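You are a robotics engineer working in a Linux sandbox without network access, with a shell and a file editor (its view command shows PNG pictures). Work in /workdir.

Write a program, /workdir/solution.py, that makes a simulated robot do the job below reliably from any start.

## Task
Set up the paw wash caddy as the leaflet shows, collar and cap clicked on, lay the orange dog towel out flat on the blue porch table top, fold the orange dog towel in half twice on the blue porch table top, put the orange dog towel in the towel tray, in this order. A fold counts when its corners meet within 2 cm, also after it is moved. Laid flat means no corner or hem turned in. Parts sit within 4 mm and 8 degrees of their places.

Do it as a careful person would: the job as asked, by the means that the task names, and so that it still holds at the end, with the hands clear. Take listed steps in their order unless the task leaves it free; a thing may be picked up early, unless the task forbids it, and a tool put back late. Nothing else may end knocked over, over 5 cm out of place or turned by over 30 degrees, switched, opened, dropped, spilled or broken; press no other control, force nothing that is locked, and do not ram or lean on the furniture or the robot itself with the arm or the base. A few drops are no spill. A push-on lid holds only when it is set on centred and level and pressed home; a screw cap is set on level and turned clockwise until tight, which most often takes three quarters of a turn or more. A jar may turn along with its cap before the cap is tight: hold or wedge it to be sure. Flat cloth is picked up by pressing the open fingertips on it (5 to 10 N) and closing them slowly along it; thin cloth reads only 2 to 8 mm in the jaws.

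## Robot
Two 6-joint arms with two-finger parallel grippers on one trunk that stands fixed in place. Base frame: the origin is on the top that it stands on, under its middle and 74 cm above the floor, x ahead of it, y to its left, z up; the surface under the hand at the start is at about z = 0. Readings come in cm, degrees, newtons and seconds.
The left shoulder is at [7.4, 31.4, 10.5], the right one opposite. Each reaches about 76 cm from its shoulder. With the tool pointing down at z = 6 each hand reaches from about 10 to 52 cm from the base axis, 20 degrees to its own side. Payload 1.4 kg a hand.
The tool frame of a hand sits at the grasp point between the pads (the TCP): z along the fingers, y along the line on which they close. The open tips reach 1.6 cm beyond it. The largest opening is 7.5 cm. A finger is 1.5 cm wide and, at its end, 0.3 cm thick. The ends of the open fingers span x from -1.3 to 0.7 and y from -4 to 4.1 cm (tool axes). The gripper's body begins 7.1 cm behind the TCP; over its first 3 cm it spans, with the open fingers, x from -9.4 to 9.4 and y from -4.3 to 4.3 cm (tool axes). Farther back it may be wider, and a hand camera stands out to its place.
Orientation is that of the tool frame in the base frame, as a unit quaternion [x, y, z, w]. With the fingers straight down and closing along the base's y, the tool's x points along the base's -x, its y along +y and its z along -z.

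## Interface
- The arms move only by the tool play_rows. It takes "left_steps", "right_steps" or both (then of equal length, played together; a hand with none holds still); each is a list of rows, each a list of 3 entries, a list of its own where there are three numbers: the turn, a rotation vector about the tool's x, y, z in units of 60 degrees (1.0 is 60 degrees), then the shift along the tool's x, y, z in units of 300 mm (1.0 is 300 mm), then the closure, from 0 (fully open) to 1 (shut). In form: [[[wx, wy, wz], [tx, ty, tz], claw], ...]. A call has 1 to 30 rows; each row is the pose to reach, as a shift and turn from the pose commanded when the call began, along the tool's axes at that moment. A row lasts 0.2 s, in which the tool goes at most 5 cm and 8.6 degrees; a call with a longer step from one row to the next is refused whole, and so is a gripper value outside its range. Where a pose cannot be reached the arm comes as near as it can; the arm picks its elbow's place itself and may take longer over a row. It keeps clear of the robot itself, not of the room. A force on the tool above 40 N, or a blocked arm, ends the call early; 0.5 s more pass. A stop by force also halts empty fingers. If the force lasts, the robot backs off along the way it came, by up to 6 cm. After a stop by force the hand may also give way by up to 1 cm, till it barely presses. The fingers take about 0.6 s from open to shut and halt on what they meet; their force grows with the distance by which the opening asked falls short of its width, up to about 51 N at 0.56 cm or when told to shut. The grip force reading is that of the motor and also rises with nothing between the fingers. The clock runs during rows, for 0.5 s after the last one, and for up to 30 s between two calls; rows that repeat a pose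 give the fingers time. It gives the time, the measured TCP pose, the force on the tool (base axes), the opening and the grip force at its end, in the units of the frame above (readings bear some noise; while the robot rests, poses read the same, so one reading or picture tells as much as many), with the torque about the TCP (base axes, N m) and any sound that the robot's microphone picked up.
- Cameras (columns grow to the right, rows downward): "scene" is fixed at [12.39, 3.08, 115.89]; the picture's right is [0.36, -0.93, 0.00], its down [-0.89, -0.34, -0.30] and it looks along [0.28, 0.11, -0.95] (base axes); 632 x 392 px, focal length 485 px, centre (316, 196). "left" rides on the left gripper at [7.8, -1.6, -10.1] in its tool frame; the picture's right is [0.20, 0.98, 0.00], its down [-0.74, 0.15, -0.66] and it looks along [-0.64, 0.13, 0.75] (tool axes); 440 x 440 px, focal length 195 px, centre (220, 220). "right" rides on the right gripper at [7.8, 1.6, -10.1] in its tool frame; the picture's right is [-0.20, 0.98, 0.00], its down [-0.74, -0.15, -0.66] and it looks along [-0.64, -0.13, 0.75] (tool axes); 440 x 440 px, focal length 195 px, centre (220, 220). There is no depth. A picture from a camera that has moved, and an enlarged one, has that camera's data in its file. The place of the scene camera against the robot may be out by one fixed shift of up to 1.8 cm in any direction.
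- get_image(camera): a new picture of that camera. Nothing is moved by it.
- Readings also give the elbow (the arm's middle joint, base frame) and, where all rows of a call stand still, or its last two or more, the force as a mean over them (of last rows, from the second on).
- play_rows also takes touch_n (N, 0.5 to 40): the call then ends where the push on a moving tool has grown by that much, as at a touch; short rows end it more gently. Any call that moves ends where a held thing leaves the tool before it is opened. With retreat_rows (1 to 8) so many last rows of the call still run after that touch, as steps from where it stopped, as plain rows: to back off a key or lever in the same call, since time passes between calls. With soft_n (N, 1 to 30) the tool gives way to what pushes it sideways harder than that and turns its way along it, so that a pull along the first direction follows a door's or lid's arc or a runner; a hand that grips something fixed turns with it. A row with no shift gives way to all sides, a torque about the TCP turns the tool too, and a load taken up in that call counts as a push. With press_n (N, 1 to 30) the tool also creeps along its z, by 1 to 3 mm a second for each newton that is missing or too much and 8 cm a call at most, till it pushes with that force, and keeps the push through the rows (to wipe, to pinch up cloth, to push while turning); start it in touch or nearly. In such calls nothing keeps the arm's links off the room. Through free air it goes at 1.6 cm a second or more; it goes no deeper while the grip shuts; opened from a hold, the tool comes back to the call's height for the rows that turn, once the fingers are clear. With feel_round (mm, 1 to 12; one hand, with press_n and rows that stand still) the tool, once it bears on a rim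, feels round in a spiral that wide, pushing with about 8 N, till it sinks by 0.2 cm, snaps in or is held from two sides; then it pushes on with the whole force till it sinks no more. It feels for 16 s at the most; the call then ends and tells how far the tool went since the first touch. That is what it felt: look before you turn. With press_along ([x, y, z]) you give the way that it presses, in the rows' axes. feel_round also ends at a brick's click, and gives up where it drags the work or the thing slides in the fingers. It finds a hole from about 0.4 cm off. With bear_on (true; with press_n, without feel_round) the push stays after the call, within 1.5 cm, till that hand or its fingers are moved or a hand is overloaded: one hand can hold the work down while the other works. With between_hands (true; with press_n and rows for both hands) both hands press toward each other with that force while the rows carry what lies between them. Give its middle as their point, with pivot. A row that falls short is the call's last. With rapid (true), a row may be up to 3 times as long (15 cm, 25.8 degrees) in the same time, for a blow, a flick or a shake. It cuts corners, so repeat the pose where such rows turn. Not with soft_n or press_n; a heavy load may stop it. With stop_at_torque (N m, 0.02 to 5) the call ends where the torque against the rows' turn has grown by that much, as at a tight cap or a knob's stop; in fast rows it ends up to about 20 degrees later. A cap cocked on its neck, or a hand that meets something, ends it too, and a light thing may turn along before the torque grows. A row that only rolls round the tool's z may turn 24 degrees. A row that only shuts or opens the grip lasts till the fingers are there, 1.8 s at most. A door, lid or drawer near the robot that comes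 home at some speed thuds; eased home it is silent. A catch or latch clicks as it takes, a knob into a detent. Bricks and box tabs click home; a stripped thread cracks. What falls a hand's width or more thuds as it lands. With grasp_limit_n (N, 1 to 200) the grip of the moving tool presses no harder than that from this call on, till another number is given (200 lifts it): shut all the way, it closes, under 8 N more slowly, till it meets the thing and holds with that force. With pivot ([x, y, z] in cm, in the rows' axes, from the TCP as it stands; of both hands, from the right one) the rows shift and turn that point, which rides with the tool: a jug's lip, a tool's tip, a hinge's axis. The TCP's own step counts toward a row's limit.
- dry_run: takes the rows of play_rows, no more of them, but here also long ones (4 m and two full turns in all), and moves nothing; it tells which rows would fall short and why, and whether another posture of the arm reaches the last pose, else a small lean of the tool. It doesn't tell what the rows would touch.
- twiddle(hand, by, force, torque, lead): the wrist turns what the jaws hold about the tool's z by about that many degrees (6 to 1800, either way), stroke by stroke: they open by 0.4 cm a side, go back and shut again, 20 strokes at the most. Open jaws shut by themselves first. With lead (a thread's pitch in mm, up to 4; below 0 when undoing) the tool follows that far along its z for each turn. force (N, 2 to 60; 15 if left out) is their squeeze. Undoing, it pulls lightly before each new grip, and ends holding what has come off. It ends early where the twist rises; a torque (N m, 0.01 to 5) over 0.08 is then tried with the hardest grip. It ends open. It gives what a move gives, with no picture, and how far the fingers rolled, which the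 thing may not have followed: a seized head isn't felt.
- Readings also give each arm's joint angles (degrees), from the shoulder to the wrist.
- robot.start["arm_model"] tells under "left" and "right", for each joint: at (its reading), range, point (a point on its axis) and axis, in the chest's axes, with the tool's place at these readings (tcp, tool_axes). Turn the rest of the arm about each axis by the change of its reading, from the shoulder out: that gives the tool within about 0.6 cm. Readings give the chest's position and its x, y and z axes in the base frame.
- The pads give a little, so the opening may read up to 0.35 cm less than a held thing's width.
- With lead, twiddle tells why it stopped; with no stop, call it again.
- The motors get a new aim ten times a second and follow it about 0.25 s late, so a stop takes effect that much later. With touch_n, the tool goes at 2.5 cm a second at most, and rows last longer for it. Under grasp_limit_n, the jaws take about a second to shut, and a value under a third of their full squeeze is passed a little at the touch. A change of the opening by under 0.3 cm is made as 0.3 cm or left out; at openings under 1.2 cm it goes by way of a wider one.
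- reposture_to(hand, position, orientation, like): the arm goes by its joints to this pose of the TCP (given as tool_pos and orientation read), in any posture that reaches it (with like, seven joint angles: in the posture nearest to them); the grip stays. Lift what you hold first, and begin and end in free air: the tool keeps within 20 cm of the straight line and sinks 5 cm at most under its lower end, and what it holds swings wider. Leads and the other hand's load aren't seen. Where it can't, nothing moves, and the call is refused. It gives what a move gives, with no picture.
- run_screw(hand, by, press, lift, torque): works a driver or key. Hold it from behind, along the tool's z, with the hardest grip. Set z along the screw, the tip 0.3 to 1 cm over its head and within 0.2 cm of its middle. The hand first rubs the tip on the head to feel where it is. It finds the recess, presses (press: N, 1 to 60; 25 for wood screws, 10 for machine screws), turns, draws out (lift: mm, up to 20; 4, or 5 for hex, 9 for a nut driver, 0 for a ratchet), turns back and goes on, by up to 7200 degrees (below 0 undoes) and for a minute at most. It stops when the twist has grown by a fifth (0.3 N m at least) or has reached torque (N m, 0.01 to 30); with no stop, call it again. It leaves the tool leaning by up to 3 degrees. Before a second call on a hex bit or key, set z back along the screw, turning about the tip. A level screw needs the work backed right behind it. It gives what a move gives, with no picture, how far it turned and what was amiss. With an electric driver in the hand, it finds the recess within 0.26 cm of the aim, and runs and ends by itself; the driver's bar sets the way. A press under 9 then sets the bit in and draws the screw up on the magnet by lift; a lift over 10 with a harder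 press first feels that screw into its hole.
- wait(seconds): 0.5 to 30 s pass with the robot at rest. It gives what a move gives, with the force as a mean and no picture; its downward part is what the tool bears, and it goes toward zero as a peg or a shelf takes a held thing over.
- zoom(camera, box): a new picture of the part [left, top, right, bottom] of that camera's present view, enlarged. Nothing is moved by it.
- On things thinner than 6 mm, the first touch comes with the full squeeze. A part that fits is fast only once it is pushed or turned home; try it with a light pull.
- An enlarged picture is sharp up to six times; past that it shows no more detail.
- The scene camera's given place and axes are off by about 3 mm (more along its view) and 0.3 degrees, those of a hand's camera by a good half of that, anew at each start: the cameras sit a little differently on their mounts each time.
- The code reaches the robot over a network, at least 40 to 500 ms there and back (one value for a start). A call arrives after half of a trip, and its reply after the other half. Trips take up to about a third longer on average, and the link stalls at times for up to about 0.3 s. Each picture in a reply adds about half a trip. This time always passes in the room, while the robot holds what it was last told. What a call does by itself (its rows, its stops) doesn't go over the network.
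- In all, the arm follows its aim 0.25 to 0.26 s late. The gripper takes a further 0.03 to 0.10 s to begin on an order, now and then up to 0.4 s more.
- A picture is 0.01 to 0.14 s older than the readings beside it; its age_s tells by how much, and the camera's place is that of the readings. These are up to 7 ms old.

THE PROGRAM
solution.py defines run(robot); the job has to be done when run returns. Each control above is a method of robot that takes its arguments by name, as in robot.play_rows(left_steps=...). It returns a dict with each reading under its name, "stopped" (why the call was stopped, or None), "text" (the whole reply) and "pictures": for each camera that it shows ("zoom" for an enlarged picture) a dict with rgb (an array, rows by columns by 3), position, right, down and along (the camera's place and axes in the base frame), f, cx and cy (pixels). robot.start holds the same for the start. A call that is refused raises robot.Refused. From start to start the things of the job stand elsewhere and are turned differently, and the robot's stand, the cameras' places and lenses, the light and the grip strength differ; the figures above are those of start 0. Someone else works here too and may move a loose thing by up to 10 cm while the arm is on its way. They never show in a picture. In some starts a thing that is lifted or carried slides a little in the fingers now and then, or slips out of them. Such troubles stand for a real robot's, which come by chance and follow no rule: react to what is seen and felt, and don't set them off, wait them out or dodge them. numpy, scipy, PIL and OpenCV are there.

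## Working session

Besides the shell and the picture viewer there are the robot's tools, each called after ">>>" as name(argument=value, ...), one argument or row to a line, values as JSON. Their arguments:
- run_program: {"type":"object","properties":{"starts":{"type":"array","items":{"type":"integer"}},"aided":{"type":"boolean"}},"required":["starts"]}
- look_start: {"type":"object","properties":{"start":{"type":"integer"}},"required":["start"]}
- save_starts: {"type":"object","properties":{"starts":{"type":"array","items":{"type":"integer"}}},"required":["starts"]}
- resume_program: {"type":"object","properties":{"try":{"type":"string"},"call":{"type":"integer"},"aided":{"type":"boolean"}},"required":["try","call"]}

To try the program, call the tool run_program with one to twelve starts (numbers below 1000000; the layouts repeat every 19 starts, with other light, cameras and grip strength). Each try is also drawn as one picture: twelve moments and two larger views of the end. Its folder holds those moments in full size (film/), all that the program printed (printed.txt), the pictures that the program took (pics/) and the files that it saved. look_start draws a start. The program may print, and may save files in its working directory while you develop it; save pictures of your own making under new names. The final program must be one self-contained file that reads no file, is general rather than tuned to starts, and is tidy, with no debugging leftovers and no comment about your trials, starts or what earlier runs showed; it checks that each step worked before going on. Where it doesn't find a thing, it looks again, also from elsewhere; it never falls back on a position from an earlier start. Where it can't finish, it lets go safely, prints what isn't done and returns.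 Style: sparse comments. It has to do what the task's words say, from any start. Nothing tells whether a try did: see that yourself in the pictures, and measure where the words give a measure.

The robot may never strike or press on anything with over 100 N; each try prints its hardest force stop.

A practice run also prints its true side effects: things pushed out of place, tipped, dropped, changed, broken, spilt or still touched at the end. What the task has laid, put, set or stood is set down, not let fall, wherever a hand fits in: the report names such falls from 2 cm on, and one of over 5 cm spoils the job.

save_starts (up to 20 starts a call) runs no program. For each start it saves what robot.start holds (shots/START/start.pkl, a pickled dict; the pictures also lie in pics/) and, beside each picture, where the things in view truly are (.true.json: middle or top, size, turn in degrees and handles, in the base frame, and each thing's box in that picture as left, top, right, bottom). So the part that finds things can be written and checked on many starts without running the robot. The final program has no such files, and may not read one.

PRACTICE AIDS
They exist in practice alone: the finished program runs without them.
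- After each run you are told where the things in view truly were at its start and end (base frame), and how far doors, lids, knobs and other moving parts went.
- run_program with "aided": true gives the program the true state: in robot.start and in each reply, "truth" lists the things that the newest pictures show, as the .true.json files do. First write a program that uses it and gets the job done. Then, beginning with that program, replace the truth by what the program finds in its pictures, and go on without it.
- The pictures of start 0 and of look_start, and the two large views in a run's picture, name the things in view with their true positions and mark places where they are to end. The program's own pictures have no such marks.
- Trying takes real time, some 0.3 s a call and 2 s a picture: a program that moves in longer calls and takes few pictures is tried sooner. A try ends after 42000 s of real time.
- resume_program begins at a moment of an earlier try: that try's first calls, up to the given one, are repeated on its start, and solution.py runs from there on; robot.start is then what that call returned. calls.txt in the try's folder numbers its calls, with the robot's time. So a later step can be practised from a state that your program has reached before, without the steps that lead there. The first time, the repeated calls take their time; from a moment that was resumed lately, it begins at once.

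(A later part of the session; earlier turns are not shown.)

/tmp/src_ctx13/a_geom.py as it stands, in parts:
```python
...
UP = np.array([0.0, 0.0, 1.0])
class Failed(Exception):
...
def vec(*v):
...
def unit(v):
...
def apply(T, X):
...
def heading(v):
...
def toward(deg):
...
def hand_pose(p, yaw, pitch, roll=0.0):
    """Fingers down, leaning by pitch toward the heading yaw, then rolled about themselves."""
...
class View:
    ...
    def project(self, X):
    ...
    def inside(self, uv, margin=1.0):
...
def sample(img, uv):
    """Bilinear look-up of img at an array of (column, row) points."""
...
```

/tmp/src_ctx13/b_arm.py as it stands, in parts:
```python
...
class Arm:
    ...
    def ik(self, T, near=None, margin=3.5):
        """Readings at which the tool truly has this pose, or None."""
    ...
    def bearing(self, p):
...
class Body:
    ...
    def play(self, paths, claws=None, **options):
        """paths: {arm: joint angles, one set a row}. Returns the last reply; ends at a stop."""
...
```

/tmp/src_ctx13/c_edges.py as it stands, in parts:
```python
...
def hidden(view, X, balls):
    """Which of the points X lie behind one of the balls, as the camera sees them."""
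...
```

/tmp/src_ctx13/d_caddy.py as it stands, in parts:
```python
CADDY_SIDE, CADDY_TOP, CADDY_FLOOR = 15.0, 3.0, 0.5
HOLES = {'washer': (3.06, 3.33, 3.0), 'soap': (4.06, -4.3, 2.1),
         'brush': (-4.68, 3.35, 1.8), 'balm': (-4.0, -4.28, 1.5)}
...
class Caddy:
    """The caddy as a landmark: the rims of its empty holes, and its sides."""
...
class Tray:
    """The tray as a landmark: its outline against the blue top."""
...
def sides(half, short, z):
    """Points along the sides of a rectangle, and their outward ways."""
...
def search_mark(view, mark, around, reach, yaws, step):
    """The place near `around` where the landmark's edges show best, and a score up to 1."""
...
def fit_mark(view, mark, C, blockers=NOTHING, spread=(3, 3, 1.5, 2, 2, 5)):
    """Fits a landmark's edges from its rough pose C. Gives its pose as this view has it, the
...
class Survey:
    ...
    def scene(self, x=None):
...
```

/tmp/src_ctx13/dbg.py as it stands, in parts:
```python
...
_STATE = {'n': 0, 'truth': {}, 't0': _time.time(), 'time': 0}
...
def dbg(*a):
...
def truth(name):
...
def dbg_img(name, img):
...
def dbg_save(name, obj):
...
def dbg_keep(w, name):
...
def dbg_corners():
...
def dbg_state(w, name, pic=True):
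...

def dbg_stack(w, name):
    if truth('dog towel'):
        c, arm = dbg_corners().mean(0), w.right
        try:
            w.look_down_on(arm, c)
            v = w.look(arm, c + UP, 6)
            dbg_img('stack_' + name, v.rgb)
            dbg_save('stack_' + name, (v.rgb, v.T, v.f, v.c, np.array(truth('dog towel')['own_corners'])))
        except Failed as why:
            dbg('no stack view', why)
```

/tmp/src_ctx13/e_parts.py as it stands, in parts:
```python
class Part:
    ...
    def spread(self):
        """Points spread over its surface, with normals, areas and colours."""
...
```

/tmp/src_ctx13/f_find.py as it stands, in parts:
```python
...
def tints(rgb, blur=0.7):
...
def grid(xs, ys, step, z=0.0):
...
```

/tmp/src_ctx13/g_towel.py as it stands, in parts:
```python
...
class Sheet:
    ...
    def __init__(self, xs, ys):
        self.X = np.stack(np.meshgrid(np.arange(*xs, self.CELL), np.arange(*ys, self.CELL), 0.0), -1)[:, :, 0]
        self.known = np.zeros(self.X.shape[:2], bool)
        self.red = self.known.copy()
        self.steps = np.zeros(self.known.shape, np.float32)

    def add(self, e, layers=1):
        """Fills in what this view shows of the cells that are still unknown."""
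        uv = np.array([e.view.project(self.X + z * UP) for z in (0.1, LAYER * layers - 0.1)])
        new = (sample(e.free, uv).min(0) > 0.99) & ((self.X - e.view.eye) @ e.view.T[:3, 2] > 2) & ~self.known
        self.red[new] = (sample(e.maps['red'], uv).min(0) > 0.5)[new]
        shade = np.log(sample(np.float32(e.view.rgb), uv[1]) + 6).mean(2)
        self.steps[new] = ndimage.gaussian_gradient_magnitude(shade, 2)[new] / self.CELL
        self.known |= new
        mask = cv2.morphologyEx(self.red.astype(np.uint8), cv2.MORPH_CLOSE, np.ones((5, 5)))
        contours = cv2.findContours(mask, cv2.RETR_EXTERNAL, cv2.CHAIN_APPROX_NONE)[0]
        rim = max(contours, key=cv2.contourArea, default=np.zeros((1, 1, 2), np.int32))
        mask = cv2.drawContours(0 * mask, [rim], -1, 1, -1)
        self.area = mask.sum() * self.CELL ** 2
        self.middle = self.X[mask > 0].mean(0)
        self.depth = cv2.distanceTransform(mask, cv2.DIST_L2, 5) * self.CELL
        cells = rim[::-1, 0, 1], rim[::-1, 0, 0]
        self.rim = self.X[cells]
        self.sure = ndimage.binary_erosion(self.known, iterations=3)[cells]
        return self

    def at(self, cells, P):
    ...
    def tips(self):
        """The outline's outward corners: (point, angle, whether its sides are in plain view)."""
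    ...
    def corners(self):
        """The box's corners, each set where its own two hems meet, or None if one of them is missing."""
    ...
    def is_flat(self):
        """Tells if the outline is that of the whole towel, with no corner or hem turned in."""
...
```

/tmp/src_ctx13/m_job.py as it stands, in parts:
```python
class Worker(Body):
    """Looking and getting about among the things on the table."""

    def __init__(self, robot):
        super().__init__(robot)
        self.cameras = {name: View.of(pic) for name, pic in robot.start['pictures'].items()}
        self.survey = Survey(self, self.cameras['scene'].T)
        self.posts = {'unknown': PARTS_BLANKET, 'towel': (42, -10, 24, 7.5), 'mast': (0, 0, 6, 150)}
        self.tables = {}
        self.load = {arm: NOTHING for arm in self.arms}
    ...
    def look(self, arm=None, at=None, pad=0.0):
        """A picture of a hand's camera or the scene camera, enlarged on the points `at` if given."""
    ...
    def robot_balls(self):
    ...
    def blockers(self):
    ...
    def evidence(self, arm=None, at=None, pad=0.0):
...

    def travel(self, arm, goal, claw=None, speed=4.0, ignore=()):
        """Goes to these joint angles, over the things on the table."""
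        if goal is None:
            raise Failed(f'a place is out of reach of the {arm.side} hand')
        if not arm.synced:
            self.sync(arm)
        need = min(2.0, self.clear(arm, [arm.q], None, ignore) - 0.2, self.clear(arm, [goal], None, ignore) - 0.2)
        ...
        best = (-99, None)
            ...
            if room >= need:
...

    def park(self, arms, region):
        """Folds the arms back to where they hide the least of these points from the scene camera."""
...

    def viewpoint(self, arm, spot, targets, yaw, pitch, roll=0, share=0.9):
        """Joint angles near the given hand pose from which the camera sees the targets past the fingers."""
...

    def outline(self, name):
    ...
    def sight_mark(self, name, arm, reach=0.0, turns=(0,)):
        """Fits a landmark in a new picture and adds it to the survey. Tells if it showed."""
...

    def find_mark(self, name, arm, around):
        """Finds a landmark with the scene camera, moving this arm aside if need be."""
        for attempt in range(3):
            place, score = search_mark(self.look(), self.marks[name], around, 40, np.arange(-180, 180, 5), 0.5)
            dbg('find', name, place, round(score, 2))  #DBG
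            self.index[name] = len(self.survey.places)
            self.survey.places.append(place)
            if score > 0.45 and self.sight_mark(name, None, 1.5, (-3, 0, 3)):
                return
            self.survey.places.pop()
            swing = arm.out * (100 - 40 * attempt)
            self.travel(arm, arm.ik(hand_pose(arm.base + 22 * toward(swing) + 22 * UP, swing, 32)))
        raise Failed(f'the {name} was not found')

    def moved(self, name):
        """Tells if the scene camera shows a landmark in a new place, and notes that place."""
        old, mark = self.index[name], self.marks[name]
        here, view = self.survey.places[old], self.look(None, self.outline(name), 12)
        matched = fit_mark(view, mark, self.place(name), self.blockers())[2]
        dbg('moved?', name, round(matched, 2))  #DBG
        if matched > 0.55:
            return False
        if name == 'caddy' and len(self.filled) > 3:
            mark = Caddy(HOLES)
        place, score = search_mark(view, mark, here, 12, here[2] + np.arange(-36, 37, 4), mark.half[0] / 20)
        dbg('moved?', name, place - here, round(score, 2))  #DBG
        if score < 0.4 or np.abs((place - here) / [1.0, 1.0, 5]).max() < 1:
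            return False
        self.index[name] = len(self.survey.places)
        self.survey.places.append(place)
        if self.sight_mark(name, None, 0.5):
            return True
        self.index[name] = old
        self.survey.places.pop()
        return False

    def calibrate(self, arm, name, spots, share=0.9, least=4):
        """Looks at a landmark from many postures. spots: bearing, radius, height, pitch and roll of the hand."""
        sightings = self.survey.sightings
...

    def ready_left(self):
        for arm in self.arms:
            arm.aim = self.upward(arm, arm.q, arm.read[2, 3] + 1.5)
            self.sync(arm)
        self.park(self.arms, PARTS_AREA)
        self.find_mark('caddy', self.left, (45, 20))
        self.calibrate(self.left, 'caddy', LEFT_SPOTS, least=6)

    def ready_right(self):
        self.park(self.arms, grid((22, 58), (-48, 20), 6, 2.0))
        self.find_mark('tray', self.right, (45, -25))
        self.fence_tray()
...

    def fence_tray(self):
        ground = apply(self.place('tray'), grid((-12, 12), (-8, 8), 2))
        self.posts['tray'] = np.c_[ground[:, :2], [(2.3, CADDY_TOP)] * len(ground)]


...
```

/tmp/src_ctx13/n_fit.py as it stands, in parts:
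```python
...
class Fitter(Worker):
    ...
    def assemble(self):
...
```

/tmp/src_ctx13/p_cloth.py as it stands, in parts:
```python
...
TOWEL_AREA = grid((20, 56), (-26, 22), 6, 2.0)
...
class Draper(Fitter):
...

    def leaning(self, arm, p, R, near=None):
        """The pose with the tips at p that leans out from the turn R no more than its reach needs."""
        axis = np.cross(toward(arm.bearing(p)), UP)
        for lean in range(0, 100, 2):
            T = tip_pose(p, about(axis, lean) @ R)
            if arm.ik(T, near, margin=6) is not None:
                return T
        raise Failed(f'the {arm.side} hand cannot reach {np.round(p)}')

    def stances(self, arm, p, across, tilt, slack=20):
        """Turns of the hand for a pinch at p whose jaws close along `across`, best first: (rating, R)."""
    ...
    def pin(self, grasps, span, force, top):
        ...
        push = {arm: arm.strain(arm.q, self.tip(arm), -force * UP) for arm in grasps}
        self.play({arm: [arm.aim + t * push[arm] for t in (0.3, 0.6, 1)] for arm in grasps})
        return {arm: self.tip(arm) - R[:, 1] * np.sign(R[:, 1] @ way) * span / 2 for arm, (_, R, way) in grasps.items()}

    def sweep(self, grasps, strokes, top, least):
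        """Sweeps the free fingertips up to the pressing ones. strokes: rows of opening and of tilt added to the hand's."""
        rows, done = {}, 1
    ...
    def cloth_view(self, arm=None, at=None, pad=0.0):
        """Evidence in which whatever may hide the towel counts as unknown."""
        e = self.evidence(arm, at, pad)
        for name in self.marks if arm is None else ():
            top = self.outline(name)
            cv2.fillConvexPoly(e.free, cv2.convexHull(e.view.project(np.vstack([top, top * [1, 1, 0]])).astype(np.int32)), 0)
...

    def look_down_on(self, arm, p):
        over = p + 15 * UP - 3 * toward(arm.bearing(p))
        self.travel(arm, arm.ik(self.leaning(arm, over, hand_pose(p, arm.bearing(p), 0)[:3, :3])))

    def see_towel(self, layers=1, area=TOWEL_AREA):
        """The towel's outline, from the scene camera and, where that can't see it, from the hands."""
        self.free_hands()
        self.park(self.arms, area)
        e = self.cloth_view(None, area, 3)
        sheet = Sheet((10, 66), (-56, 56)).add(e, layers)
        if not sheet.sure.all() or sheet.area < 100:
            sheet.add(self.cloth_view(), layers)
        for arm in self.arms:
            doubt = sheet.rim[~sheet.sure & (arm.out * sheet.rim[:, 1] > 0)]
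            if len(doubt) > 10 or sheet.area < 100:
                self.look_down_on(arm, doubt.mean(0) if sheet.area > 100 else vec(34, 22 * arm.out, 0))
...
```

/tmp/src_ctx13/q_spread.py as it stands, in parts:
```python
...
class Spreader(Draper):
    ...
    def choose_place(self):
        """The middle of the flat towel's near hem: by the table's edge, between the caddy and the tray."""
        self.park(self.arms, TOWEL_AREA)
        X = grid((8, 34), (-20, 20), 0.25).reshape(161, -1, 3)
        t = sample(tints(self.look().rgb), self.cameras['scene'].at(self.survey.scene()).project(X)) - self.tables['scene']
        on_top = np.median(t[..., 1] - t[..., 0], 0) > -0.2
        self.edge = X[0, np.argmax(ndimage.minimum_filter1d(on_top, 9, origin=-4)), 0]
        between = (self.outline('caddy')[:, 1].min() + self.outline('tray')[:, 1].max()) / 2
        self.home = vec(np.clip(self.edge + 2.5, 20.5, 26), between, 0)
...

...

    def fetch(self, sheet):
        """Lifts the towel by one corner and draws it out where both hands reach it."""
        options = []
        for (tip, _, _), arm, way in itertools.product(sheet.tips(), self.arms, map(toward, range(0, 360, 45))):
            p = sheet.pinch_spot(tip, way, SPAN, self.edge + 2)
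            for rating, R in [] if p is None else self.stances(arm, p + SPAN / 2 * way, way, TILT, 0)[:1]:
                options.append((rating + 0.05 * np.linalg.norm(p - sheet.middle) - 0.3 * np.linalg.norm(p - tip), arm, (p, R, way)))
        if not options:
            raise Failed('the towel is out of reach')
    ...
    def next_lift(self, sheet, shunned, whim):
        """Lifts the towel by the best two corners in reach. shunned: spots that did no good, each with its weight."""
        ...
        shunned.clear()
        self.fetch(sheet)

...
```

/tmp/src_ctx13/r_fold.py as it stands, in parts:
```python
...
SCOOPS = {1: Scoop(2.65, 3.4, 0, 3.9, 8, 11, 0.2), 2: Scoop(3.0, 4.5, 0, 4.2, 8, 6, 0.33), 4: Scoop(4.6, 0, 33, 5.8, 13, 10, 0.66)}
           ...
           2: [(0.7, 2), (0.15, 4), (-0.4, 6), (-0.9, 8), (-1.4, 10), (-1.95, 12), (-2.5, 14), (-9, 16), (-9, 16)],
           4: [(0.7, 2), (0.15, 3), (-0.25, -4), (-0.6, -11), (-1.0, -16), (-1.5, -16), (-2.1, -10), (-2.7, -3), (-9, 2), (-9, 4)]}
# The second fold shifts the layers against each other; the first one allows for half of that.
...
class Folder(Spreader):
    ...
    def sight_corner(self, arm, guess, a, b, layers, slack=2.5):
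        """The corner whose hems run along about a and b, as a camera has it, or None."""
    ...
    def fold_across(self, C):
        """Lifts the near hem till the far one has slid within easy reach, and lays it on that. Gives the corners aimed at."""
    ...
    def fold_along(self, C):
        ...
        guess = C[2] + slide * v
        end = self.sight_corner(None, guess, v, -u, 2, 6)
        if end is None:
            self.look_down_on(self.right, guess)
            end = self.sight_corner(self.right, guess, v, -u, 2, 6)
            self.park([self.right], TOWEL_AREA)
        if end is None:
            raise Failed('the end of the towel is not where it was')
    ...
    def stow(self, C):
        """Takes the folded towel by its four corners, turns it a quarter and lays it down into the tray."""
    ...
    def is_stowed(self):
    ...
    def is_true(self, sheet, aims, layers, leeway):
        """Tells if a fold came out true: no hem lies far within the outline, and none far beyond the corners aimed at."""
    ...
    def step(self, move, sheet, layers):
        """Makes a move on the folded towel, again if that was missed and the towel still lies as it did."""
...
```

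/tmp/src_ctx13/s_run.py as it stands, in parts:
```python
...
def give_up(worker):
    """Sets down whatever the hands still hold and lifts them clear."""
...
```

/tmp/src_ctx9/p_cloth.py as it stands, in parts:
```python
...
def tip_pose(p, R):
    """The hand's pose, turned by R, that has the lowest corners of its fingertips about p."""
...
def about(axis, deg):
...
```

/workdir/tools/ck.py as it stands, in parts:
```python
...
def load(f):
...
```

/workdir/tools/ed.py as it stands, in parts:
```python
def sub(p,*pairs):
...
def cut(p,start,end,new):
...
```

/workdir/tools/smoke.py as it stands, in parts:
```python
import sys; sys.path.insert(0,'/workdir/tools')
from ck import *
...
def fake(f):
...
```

```bash
cd /workdir; cat > /tmp/e1.py <<'E'
import sys; sys.path.insert(0,'/workdir/tools')
from ed import *
# sheet: steepness, thin lines
sub('g_towel.py',
("""        self.known = np.zeros(self.X.shape[:2], bool)
        self.red = self.known.copy()
        self.steps = np.zeros(self.known.shape, np.float32)
""","""        self.red = np.zeros(self.X.shape[:2], bool)
        self.steps, self.slope = np.zeros((2, *self.red.shape), np.float32)
"""),
('''"""Fills in what this view shows of the cells that are still unknown."""''','''"""Fills in the cells that this view is the first to show, or shows from more nearly above."""'''),
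("""        new = (sample(e.free, uv).min(0) > 0.99) & ((self.X - e.view.eye) @ e.view.T[:3, 2] > 2) & ~self.known
""","""        slope = unit(e.view.eye - self.X)[..., 2]
        new = (sample(e.free, uv).min(0) > 0.99) & ((self.X - e.view.eye) @ e.view.T[:3, 2] > 2) & (slope > 1.25 * self.slope)
"""),
("""        self.known |= new
        mask = cv2.morphologyEx(self.red.astype(np.uint8), cv2.MORPH_CLOSE, np.ones((5, 5)))
""","""        self.slope[new] = slope[new]
        mask = cv2.morphologyEx(self.red.astype(np.uint8), cv2.MORPH_CLOSE, np.ones((5, 5)))
        mask &= cv2.dilate(cv2.erode(mask, np.ones((9, 9))), np.ones((19, 19)))
"""),
("""        self.sure = ndimage.binary_erosion(self.known, iterations=3)[cells]
""","""        self.sure, self.plain = (ndimage.binary_erosion(self.slope > least, iterations=3)[cells] for least in (0, STEEP))
"""))
sub('p_cloth.py',
('''    def leaning(self, arm, p, R, near=None):
        """The pose with the tips at p that leans out from the turn R no more than its reach needs."""
        axis = np.cross(toward(arm.bearing(p)), UP)
        for lean in range(0, 100, 2):
            T = tip_pose(p, about(axis, lean) @ R)
            if arm.ik(T, near, margin=6) is not None:
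                return T
        raise Failed(f'the {arm.side} hand cannot reach {np.round(p)}')

''',''),
('''    def look_down_on(self, arm, p):
        over = p + 15 * UP - 3 * toward(arm.bearing(p))
        self.travel(arm, arm.ik(self.leaning(arm, over, hand_pose(p, arm.bearing(p), 0)[:3, :3])))

''',''),
("""        self.play({arm: [arm.aim + t * push[arm] for t in (0.3, 0.6, 1)] for arm in grasps})
""","""        self.play({arm: [arm.aim + t * push[arm] for t in (0.3, 0.6, 1)] for arm in grasps})
        if max(self.tip(arm)[2] for arm in grasps) > 2.1:
            self.play({arm: [arm.q + t * (arm.aim - arm.q) for t in (0.6, 0.3, 0)] for arm in grasps})
            raise Failed('something hard lies under the cloth')
"""),
("""        for arm in self.arms:
            doubt = sheet.rim[~sheet.sure & (arm.out * sheet.rim[:, 1] > 0)]
            if len(doubt) > 10 or sheet.area < 100:
                self.look_down_on(arm, doubt.mean(0) if sheet.area > 100 else vec(34, 22 * arm.out, 0))
                sheet.add(self.cloth_view(arm), layers)
                self.park([arm], area)
""","""        for arm in self.arms:
            for looks in range(3):
                doubt = sheet.rim[~sheet.plain & (arm.out * sheet.rim[:, 1] > 0)]
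                if looks == 2 or len(doubt) <= 10 and sheet.area >= 100:
                    break
                self.look_down_on(arm, doubt.mean(0) if sheet.area >= 100 else vec(34, (22 - 16 * looks) * arm.out, 0))
                sheet.add(self.cloth_view(arm), layers)
            if looks:
                self.park([arm], area)
"""),
("""        for name in self.marks if arm is None else ():
""","""        for name in self.marks if arm is None else ['caddy']:
"""))
sub('m_job.py',
("""class Worker(Body):
""","""# The sine of the least angle from which a camera has the table in plain view.
STEEP = 0.6


class Worker(Body):
"""),
('''    def travel(self, arm, goal, claw=None''','''    def leaning(self, arm, p, R):
        """The pose with the tips at p that leans out from the turn R no more than its reach needs."""
        axis = np.cross(toward(arm.bearing(p)), UP)
        for lean in range(0, 100, 2):
            T = tip_pose(p, about(axis, lean) @ R)
            if arm.ik(T, margin=6) is not None:
                return T
        raise Failed(f'the {arm.side} hand cannot reach {np.round(p)}')

    def travel(self, arm, goal, claw=None'''),
('''    def viewpoint(self, arm, spot,''','''    def look_down_on(self, arm, p):
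        way = toward(arm.bearing(p))
        over = arm.base + np.clip((p - arm.base) @ way - 3, 20, 46) * way + (21 if len(self.load[arm][1]) else 15) * UP
        self.travel(arm, arm.ik(self.leaning(arm, over, hand_pose(p, heading(way), 0)[:3, :3])))

    def overlook(self, arm, points):
        """None if the scene camera has these points in plain view; else this arm, moved over them."""
        view = self.cameras['scene'].at(self.survey.scene())
        plain = view.inside(view.project(points)) & ~hidden(view, points, self.robot_balls()) & (unit(view.eye - points)[:, 2] > STEEP)
        if plain.mean() > 0.6:
            return None
        self.look_down_on(arm, points.mean(0))
        return arm

    def viewpoint(self, arm, spot,'''),
("""        ground = apply(self.place('tray'), grid((-12, 12), (-8, 8), 2))
        self.posts['tray'] = np.c_[ground[:, :2], [(2.3, CADDY_TOP)] * len(ground)]
""","""        rim = apply(self.place('tray'), sides(np.subtract(Tray.half, 0.6), 0.3, 0)[0])
        self.posts['tray'] = np.c_[rim[:, :2], [(0.9, CADDY_TOP)] * len(rim)]
"""))
cut('m_job.py','    def find_mark(','    def calibrate(','''    def find_mark(self, name, arm, around):
        """Finds a landmark with the scene camera, moving this arm aside if need be, or else with the arm's own."""
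        for eye, swing in ((None, None), (None, 100), (arm, 0), (arm, -25), (arm, 25)):
            if swing is not None:
                self.travel(arm, arm.ik(hand_pose(arm.base + 24 * toward(arm.out * swing) + 22 * UP, arm.out * swing, 28)), 0)
            place, score = search_mark(self.look(eye), self.marks[name], around, 22 if eye else 30, np.arange(-180, 180, 5), 0.5)
            dbg('find', name, place, round(score, 2))  #DBG
            self.index[name] = len(self.survey.places)
            self.survey.places.append(place)
            if score > 0.35 and self.sight_mark(name, eye, 1.5, (-3, 0, 3)):
                return
            self.survey.places.pop()
        raise Failed(f'the {name} was not found')

    def moved(self, name):
        """Tells if a landmark shows in a new place, and notes that place."""
        old, mark = self.index[name], self.marks[name]
        eye = self.overlook(self.left if name == 'caddy' else self.right, self.outline(name))
        here, view = self.survey.places[old], self.look(eye, self.outline(name), 12)
        matched = fit_mark(view, mark, self.place(name), self.blockers())[2]
        dbg('moved?', name, eye and eye.side, round(matched, 2))  #DBG
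        if matched > 0.55:
            return False
        if name == 'caddy' and len(self.filled) > 3:
            mark = Caddy(HOLES)
        place, score = search_mark(view, mark, here, 12, here[2] + np.arange(-36, 37, 4), mark.half[0] / 20)
        dbg('moved?', name, place - here, round(score, 2))  #DBG
        if score < 0.4 or np.abs((place - here) / [1.0, 1.0, 5]).max() < 1:
            return False
        self.index[name] = len(self.survey.places)
        self.survey.places.append(place)
        if self.sight_mark(name, eye, 0.5):
            return True
        self.index[name] = old
        self.survey.places.pop()
        return False

''')
sub('m_job.py',("self.find_mark('caddy', self.left, (45, 20))","self.find_mark('caddy', self.left, (45, 28))"),
("self.find_mark('tray', self.right, (45, -25))","self.find_mark('tray', self.right, (42, -30))"))
sub('q_spread.py',
("""        X = grid((8, 34), (-20, 20), 0.25).reshape(161, -1, 3)
        t = sample(tints(self.look().rgb), self.cameras['scene'].at(self.survey.scene()).project(X)) - self.tables['scene']
        on_top = np.median(t[..., 1] - t[..., 0], 0) > -0.2
        self.edge = X[0, np.argmax(ndimage.minimum_filter1d(on_top, 9, origin=-4)), 0]
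""","""        X = grid((8, 34), (-10, 24), 0.25).reshape(137, -1, 3)
        eye = self.overlook(self.left, X[::8, 40])
        e = self.evidence(eye)
        uv = e.view.project(X)
        t = sample(tints(e.view.rgb), uv) - self.tables[eye.side if eye else 'scene']
        votes = sample(e.free, uv) * np.sign(t[..., 1] - t[..., 0] + 0.2)
        self.edge = X[0, np.argmin(np.cumsum(votes.sum(0))), 0]
"""),
("""                options.append((rating + 0.05 * np.linalg.norm(p - sheet.middle) - 0.3 * np.linalg.norm(p - tip), arm, (p, R, way)))
""","""                if rating > -2.5:
                    options.append((rating + 0.05 * np.linalg.norm(p - sheet.middle) - 0.3 * np.linalg.norm(p - tip)
                                    + whim * self.dice.normal(), arm, (p, R, way)))
"""),
("def fetch(self, sheet):","def fetch(self, sheet, whim):"),
("self.fetch(sheet)","self.fetch(sheet, whim)"),
("""        for (tip, _, _), arm, way in itertools.product(sheet.tips(), self.arms, map(toward, range(0, 360, 45))):
""","""        spots = [tip + t * (sheet.middle - tip) for tip, _, _ in sheet.tips() for t in (0, 0.35)]
        for tip, arm, way in itertools.product(spots, self.arms, map(toward, range(0, 360, 45))):
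"""))
sub('r_fold.py',
("""        end = self.sight_corner(None, guess, v, -u, 2, 6)
        if end is None:
            self.look_down_on(self.right, guess)
            end = self.sight_corner(self.right, guess, v, -u, 2, 6)
            self.park([self.right], TOWEL_AREA)
""","""        eye = self.overlook(self.right, guess + grid((-6, 2), (-2, 6), 2))
        end = self.sight_corner(eye, guess, v, -u, 2, 6)
        if eye:
            self.park([eye], TOWEL_AREA)
"""),
("(-2.1, -10), (-2.7, -3), (-9, 2), (-9, 4)]}","(-2.1, -10), (-2.7, -3), (-3.5, 1), (-9, 2), (-9, 4)]}"))
E
python3 /tmp/e1.py && python3 tools/build.py && grep -n "leaning(.*near\|\.known" src/*.py; cat tools/smoke.py | head -80
```

```text
2739 lines
import sys; sys.path.insert(0,'/workdir/tools')
from ck import *
import time
os.chdir('/tmp')
sol.dbg_img=lambda *a:None; sol.dbg_keep=lambda *a:None
class Fake(Folder):
    cloth=0.45
    def call(self,name,**a):
        sol._STATE['reply']={'left_gripper_force':0,'right_gripper_force':0}
        for arm in self.arms:
            rows=a.get(arm.side+'_steps')
            if rows:
                last=np.eye(4)
                for r in rows:
                    T=frame(np.array(r[1])*30,turn(np.radians(np.array(r[0])*60))); d=gap(last,T); last=T
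                    assert d[0]<5 and d[1]<8.6,d
                    assert 0<=r[2]<=1
            arm.q=arm.aim.copy(); arm.opening=max(self.cloth,OPEN*(1-arm.claw))
        return {'stopped':None}
    def look(self,arm=None,at=None,pad=0):
        v=self.cameras['scene' if arm is None else arm.side].at(self.survey.scene() if arm is None else arm.camera())
        h,w=v.rgb.shape[:2]
        X=v.on_plane(np.stack(np.meshgrid(np.arange(w),np.arange(h)),-1),0.3)
        (x0,x1),(y0,y1)=self.rect()
        m=(X[...,0]>x0)&(X[...,0]<x1)&(X[...,1]>y0)&(X[...,1]<y1)
        return View(np.uint8(np.where(m[...,None],[170,65,30],[130,155,180])),v.T,v.f,v.c)
def fake(f):
    w=load(f)[0]; w.__class__=Fake; w.tables={}; w.home=vec(22,-1,0); w.edge=19.5; w.posts['towel']=(37,0,32,5.5)
    w.rect=lambda:((24,51.3),(-21.7,19.7)); w.evidence(); return w
```

```bash
cd /workdir; cat > /tmp/e2.py <<'E'
import sys; sys.path.insert(0,'/workdir/tools')
from ed import *
sub('p_cloth.py',"self.marks if arm is None else ['caddy']:","self.marks if arm is None else ():")
cut('m_job.py','    def overlook(','    def viewpoint(','''    def in_plain_view(self, points):
        """Tells if the scene camera sees most of these points, and well from above."""
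        view = self.cameras['scene'].at(self.survey.scene())
        return np.mean(view.inside(view.project(points)) & ~hidden(view, points, self.robot_balls())
                       & (unit(view.eye - points)[:, 2] > STEEP)) > 0.6

    def overlook(self, arm, points):
        """The camera for these points: None for the scene camera, or else this arm, moved over them."""
        if self.in_plain_view(points):
            return None
        self.look_down_on(arm, points.mean(0))
        return arm

''')
sub('r_fold.py',"""        eye = self.overlook(self.right, guess + grid((-6, 2), (-2, 6), 2))
        end = self.sight_corner(eye, guess, v, -u, 2, 6)
        if eye:
            self.park([eye], TOWEL_AREA)
""","""        end = self.sight_corner(None, guess, v, -u, 2, 6) if self.in_plain_view(guess + grid((-6, 2), (-2, 6), 2)) else None
        if end is None:
            self.look_down_on(self.right, guess)
            end = self.sight_corner(self.right, guess, v, -u, 2, 6)
            self.park([self.right], TOWEL_AREA)
""")
E
python3 /tmp/e2.py
mkdir -p lab; cat > lab/fold.py <<'E'
class TimeUp(BaseException):
    pass


def close_up(w, arm, p, name, side=None):
    try:
        if side is None:
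            w.look_down_on(arm, p)
        else:
            for yaw in side + vec(0, -15, 15, -30):
                q = arm.ik(hand_pose(p - 9 * toward(yaw) + 7 * UP, yaw, 28))
                if q is not None:
                    break
            w.travel(arm, q, 0)
        v = w.look(arm, p + UP, 7)
        dbg_img('close_' + name, v.rgb)
        dbg_save('close_' + name, (v.rgb, v.T, v.f, v.c, np.array(truth('dog towel')['own_corners']), w.tables.get(arm.side)))
    except Failed as why:
        dbg('no close-up', why)


def spread_of(pairs=None):
    c = np.array(truth('dog towel')['own_corners'])[:, :2]
    d = np.linalg.norm(c[:, None] - c, axis=2)
    return d.max() if pairs is None else np.sort(d, 1)[:, 1].max()


class Lab(Folder):
    def see_towel(self, layers=1, area=TOWEL_AREA):
        if layers == 1 and _time.time() - _STATE['t0'] > LIMIT:
            raise TimeUp
        return super().see_towel(layers, area)


def cycle(w, P):
    sheet = w.spread()
    dbg('PARAMS', P); dbg_state(w, 'flat'); dbg_keep(w, 'flat')
    aims = w.fold_across(sheet.corners())
    sheet = w.see_towel(2); dbg_state(w, 'half'); dbg_keep(w, 'half'); dbg('verdict', w.is_true(sheet, aims, 2, 0))
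    dbg('AIMS', np.array(aims).round(2).tolist())
    if P.get('close', 1):
        for arm, p in zip(w.arms, aims):
            close_up(w, arm, p, 'half_' + arm.side)
        w.park(w.arms, TOWEL_AREA)
    if spread_of(2) > 3.3 or sheet.corners() is None:
        return
    aims = w.step(w.fold_along, sheet, 2)
    sheet = w.see_towel(4); dbg_state(w, 'quarter'); dbg_keep(w, 'quarter'); dbg('verdict', w.is_true(sheet, aims, 4, 0))
    dbg('AIMS', np.array(aims).round(2).tolist())
    if P.get('close', 1):
        close_up(w, w.right, aims[0], 'quarter_top'); close_up(w, w.right, aims[0], 'quarter_side', 80)
    if spread_of() > 3.3 or sheet.corners() is None or not P['stow']:
        return
    w.step(w.stow, sheet, 4)
    dbg('verdict', w.is_stowed()); dbg_state(w, 'tray')
    close_up(w, w.right, dbg_corners().mean(0), 'tray_top')


def run(robot):
    w = Lab(robot)
    rng = np.random.default_rng(int(abs(np.sum(robot.start['pictures']['scene']['position'])) * 1000) + SEED)
    try:
        w.ready_left(); w.assemble(); w.ready_right(); dbg_keep(w, 'both'); w.choose_place()
        while True:
            P = draw(rng)
            try:
                cycle(w, P)
            except Failed as why:
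                dbg('FAILED cycle', why)
    except TimeUp:
        dbg('time up')
    except Exception:
        import traceback; dbg('STOPPED', traceback.format_exc()); print('stopped')
    give_up(w)
E
cat > lab/p1.py <<'E'
LIMIT, SEED = 4300, 1


def draw(rng):
    global SHIFT, SKEW, BACK, OVER, TRAY_TILT
    U = lambda a, b: round(float(rng.uniform(a, b)), 2)
    P = dict(shl=U(0.7, 2.0), shr=U(0.4, 1.5), skl=U(0, 1.4), skr=U(0.6, 1.4), f1=U(9, 16), d1=U(2.55, 2.95),
             d2=U(3.0, 3.9), in2=U(3.8, 6.5), back=U(10, 40), d4=U(4.9, 6.3), tt=U(0, 30), stow=bool(rng.random() < 0.65))
    SHIFT, SKEW, BACK, OVER, TRAY_TILT = (P['shl'], P['shr']), (P['skl'], P['skr']), P['back'], (0.5, 0.9), P['tt']
    SCOOPS[1] = SCOOPS[1]._replace(depth=P['d1'], span=P['d1'] + 1.25, force=P['f1'])
    SCOOPS[2] = SCOOPS[2]._replace(depth=P['d2'], span=P['d2'] + 1.2, inset=P['in2'])
    SCOOPS[4] = SCOOPS[4]._replace(depth=P['d4'], span=P['d4'] + 1.15)
    return P
E
sed -i 's/^def dbg_stack(w, name):/def dbg_stack(w, name):/' src/dbg.py
python3 tools/build.py lib; cat > /tmp/sm.py <<'E'
import sys; sys.path.insert(0,'/workdir/tools')
from smoke import *
import itertools
sol.dbg=lambda *a:None
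for f in ['/workdir/runs/134_start122/ck_both_309.pkl' if 0 else glob.glob('/workdir/runs/134_start122/ck_both*')[0], glob.glob('/workdir/runs/062_start105/ck_both*')[0]]:
    w=fake(f); w.fence_tray()
    t=time.time(); s=w.see_towel(); print('flat',s.is_flat(),s.corners()[:,:2].round(2).tolist(),s.plain.mean(),time.time()-t)
    for d4,tt in itertools.product((4.9,6.3),(0,30)):
        SCOOPS[4]=SCOOPS[4]._replace(depth=d4,span=d4+1.15); sol.TRAY_TILT=tt
        w.cloth=0.8; w.rect=lambda:((24,38),(1,22)); w.left.claw=w.right.claw=0
        s=w.see_towel(4)
        try: w.stow(s.corners()); print('stow ok',d4,tt)
        except Failed as e: print('stow',d4,tt,e)
    w.rect=lambda:((30,50),(-42,-28)); s=w.see_towel()
    t=time.time()
    try: w.next_lift(s,[],0); print('fetch ok',time.time()-t)
    except Failed as e: print('fetch',e)
    print(w.moved('tray'),w.moved('caddy'))
    w.choose_place(); print(w.edge)
E
python3 /tmp/sm.py
```

```text
2744 lines
flat True [[24.09, 19.6], [51.14, 19.6], [51.18, -21.59], [24.1, -21.47]] 1.0 0.3054499626159668
stow ok 4.9 0
stow ok 4.9 30
stow ok 6.3 0
stow ok 6.3 30
fetch ok 12.161400318145752
False False
8.0
flat True [[24.12, 19.54], [51.09, 19.6], [51.09, -21.53], [24.47, -21.65]] 0.8544444444444445 1.5902502536773682
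stow ok 4.9 0
stow ok 4.9 30
stow ok 6.3 0
stow ok 6.3 30
fetch ok 12.127272129058838
False False
8.0
```

```bash
cd /workdir && ls && cat lab/p1.py && wc -l src/*.py lab/fold.py && python3 tools/build.py lab/p1.py lab/fold.py && wc -l solution.py
```

```text
lab
pics
queue.txt
runs
shots
solution.py
src
start0
tools
v
LIMIT, SEED = 4300, 1


def draw(rng):
    global SHIFT, SKEW, BACK, OVER, TRAY_TILT
    U = lambda a, b: round(float(rng.uniform(a, b)), 2)
    P = dict(shl=U(0.7, 2.0), shr=U(0.4, 1.5), skl=U(0, 1.4), skr=U(0.6, 1.4), f1=U(9, 16), d1=U(2.55, 2.95),
             d2=U(3.0, 3.9), in2=U(3.8, 6.5), back=U(10, 40), d4=U(4.9, 6.3), tt=U(0, 30), stow=bool(rng.random() < 0.65))
    SHIFT, SKEW, BACK, OVER, TRAY_TILT = (P['shl'], P['shr']), (P['skl'], P['skr']), P['back'], (0.5, 0.9), P['tt']
    SCOOPS[1] = SCOOPS[1]._replace(depth=P['d1'], span=P['d1'] + 1.25, force=P['f1'])
    SCOOPS[2] = SCOOPS[2]._replace(depth=P['d2'], span=P['d2'] + 1.2, inset=P['in2'])
    SCOOPS[4] = SCOOPS[4]._replace(depth=P['d4'], span=P['d4'] + 1.15)
    return P
   142 src/a_geom.py
   264 src/b_arm.py
    59 src/c_edges.py
   167 src/d_caddy.py
   166 src/dbg.py
   132 src/e_parts.py
   162 src/f_find.py
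   149 src/g_towel.py
   287 src/m_job.py
   511 src/n_fit.py
   215 src/p_cloth.py
   176 src/q_spread.py
   258 src/r_fold.py
    29 src/s_run.py
    74 lab/fold.py
  2791 total
2835 lines
2834 solution.py
```

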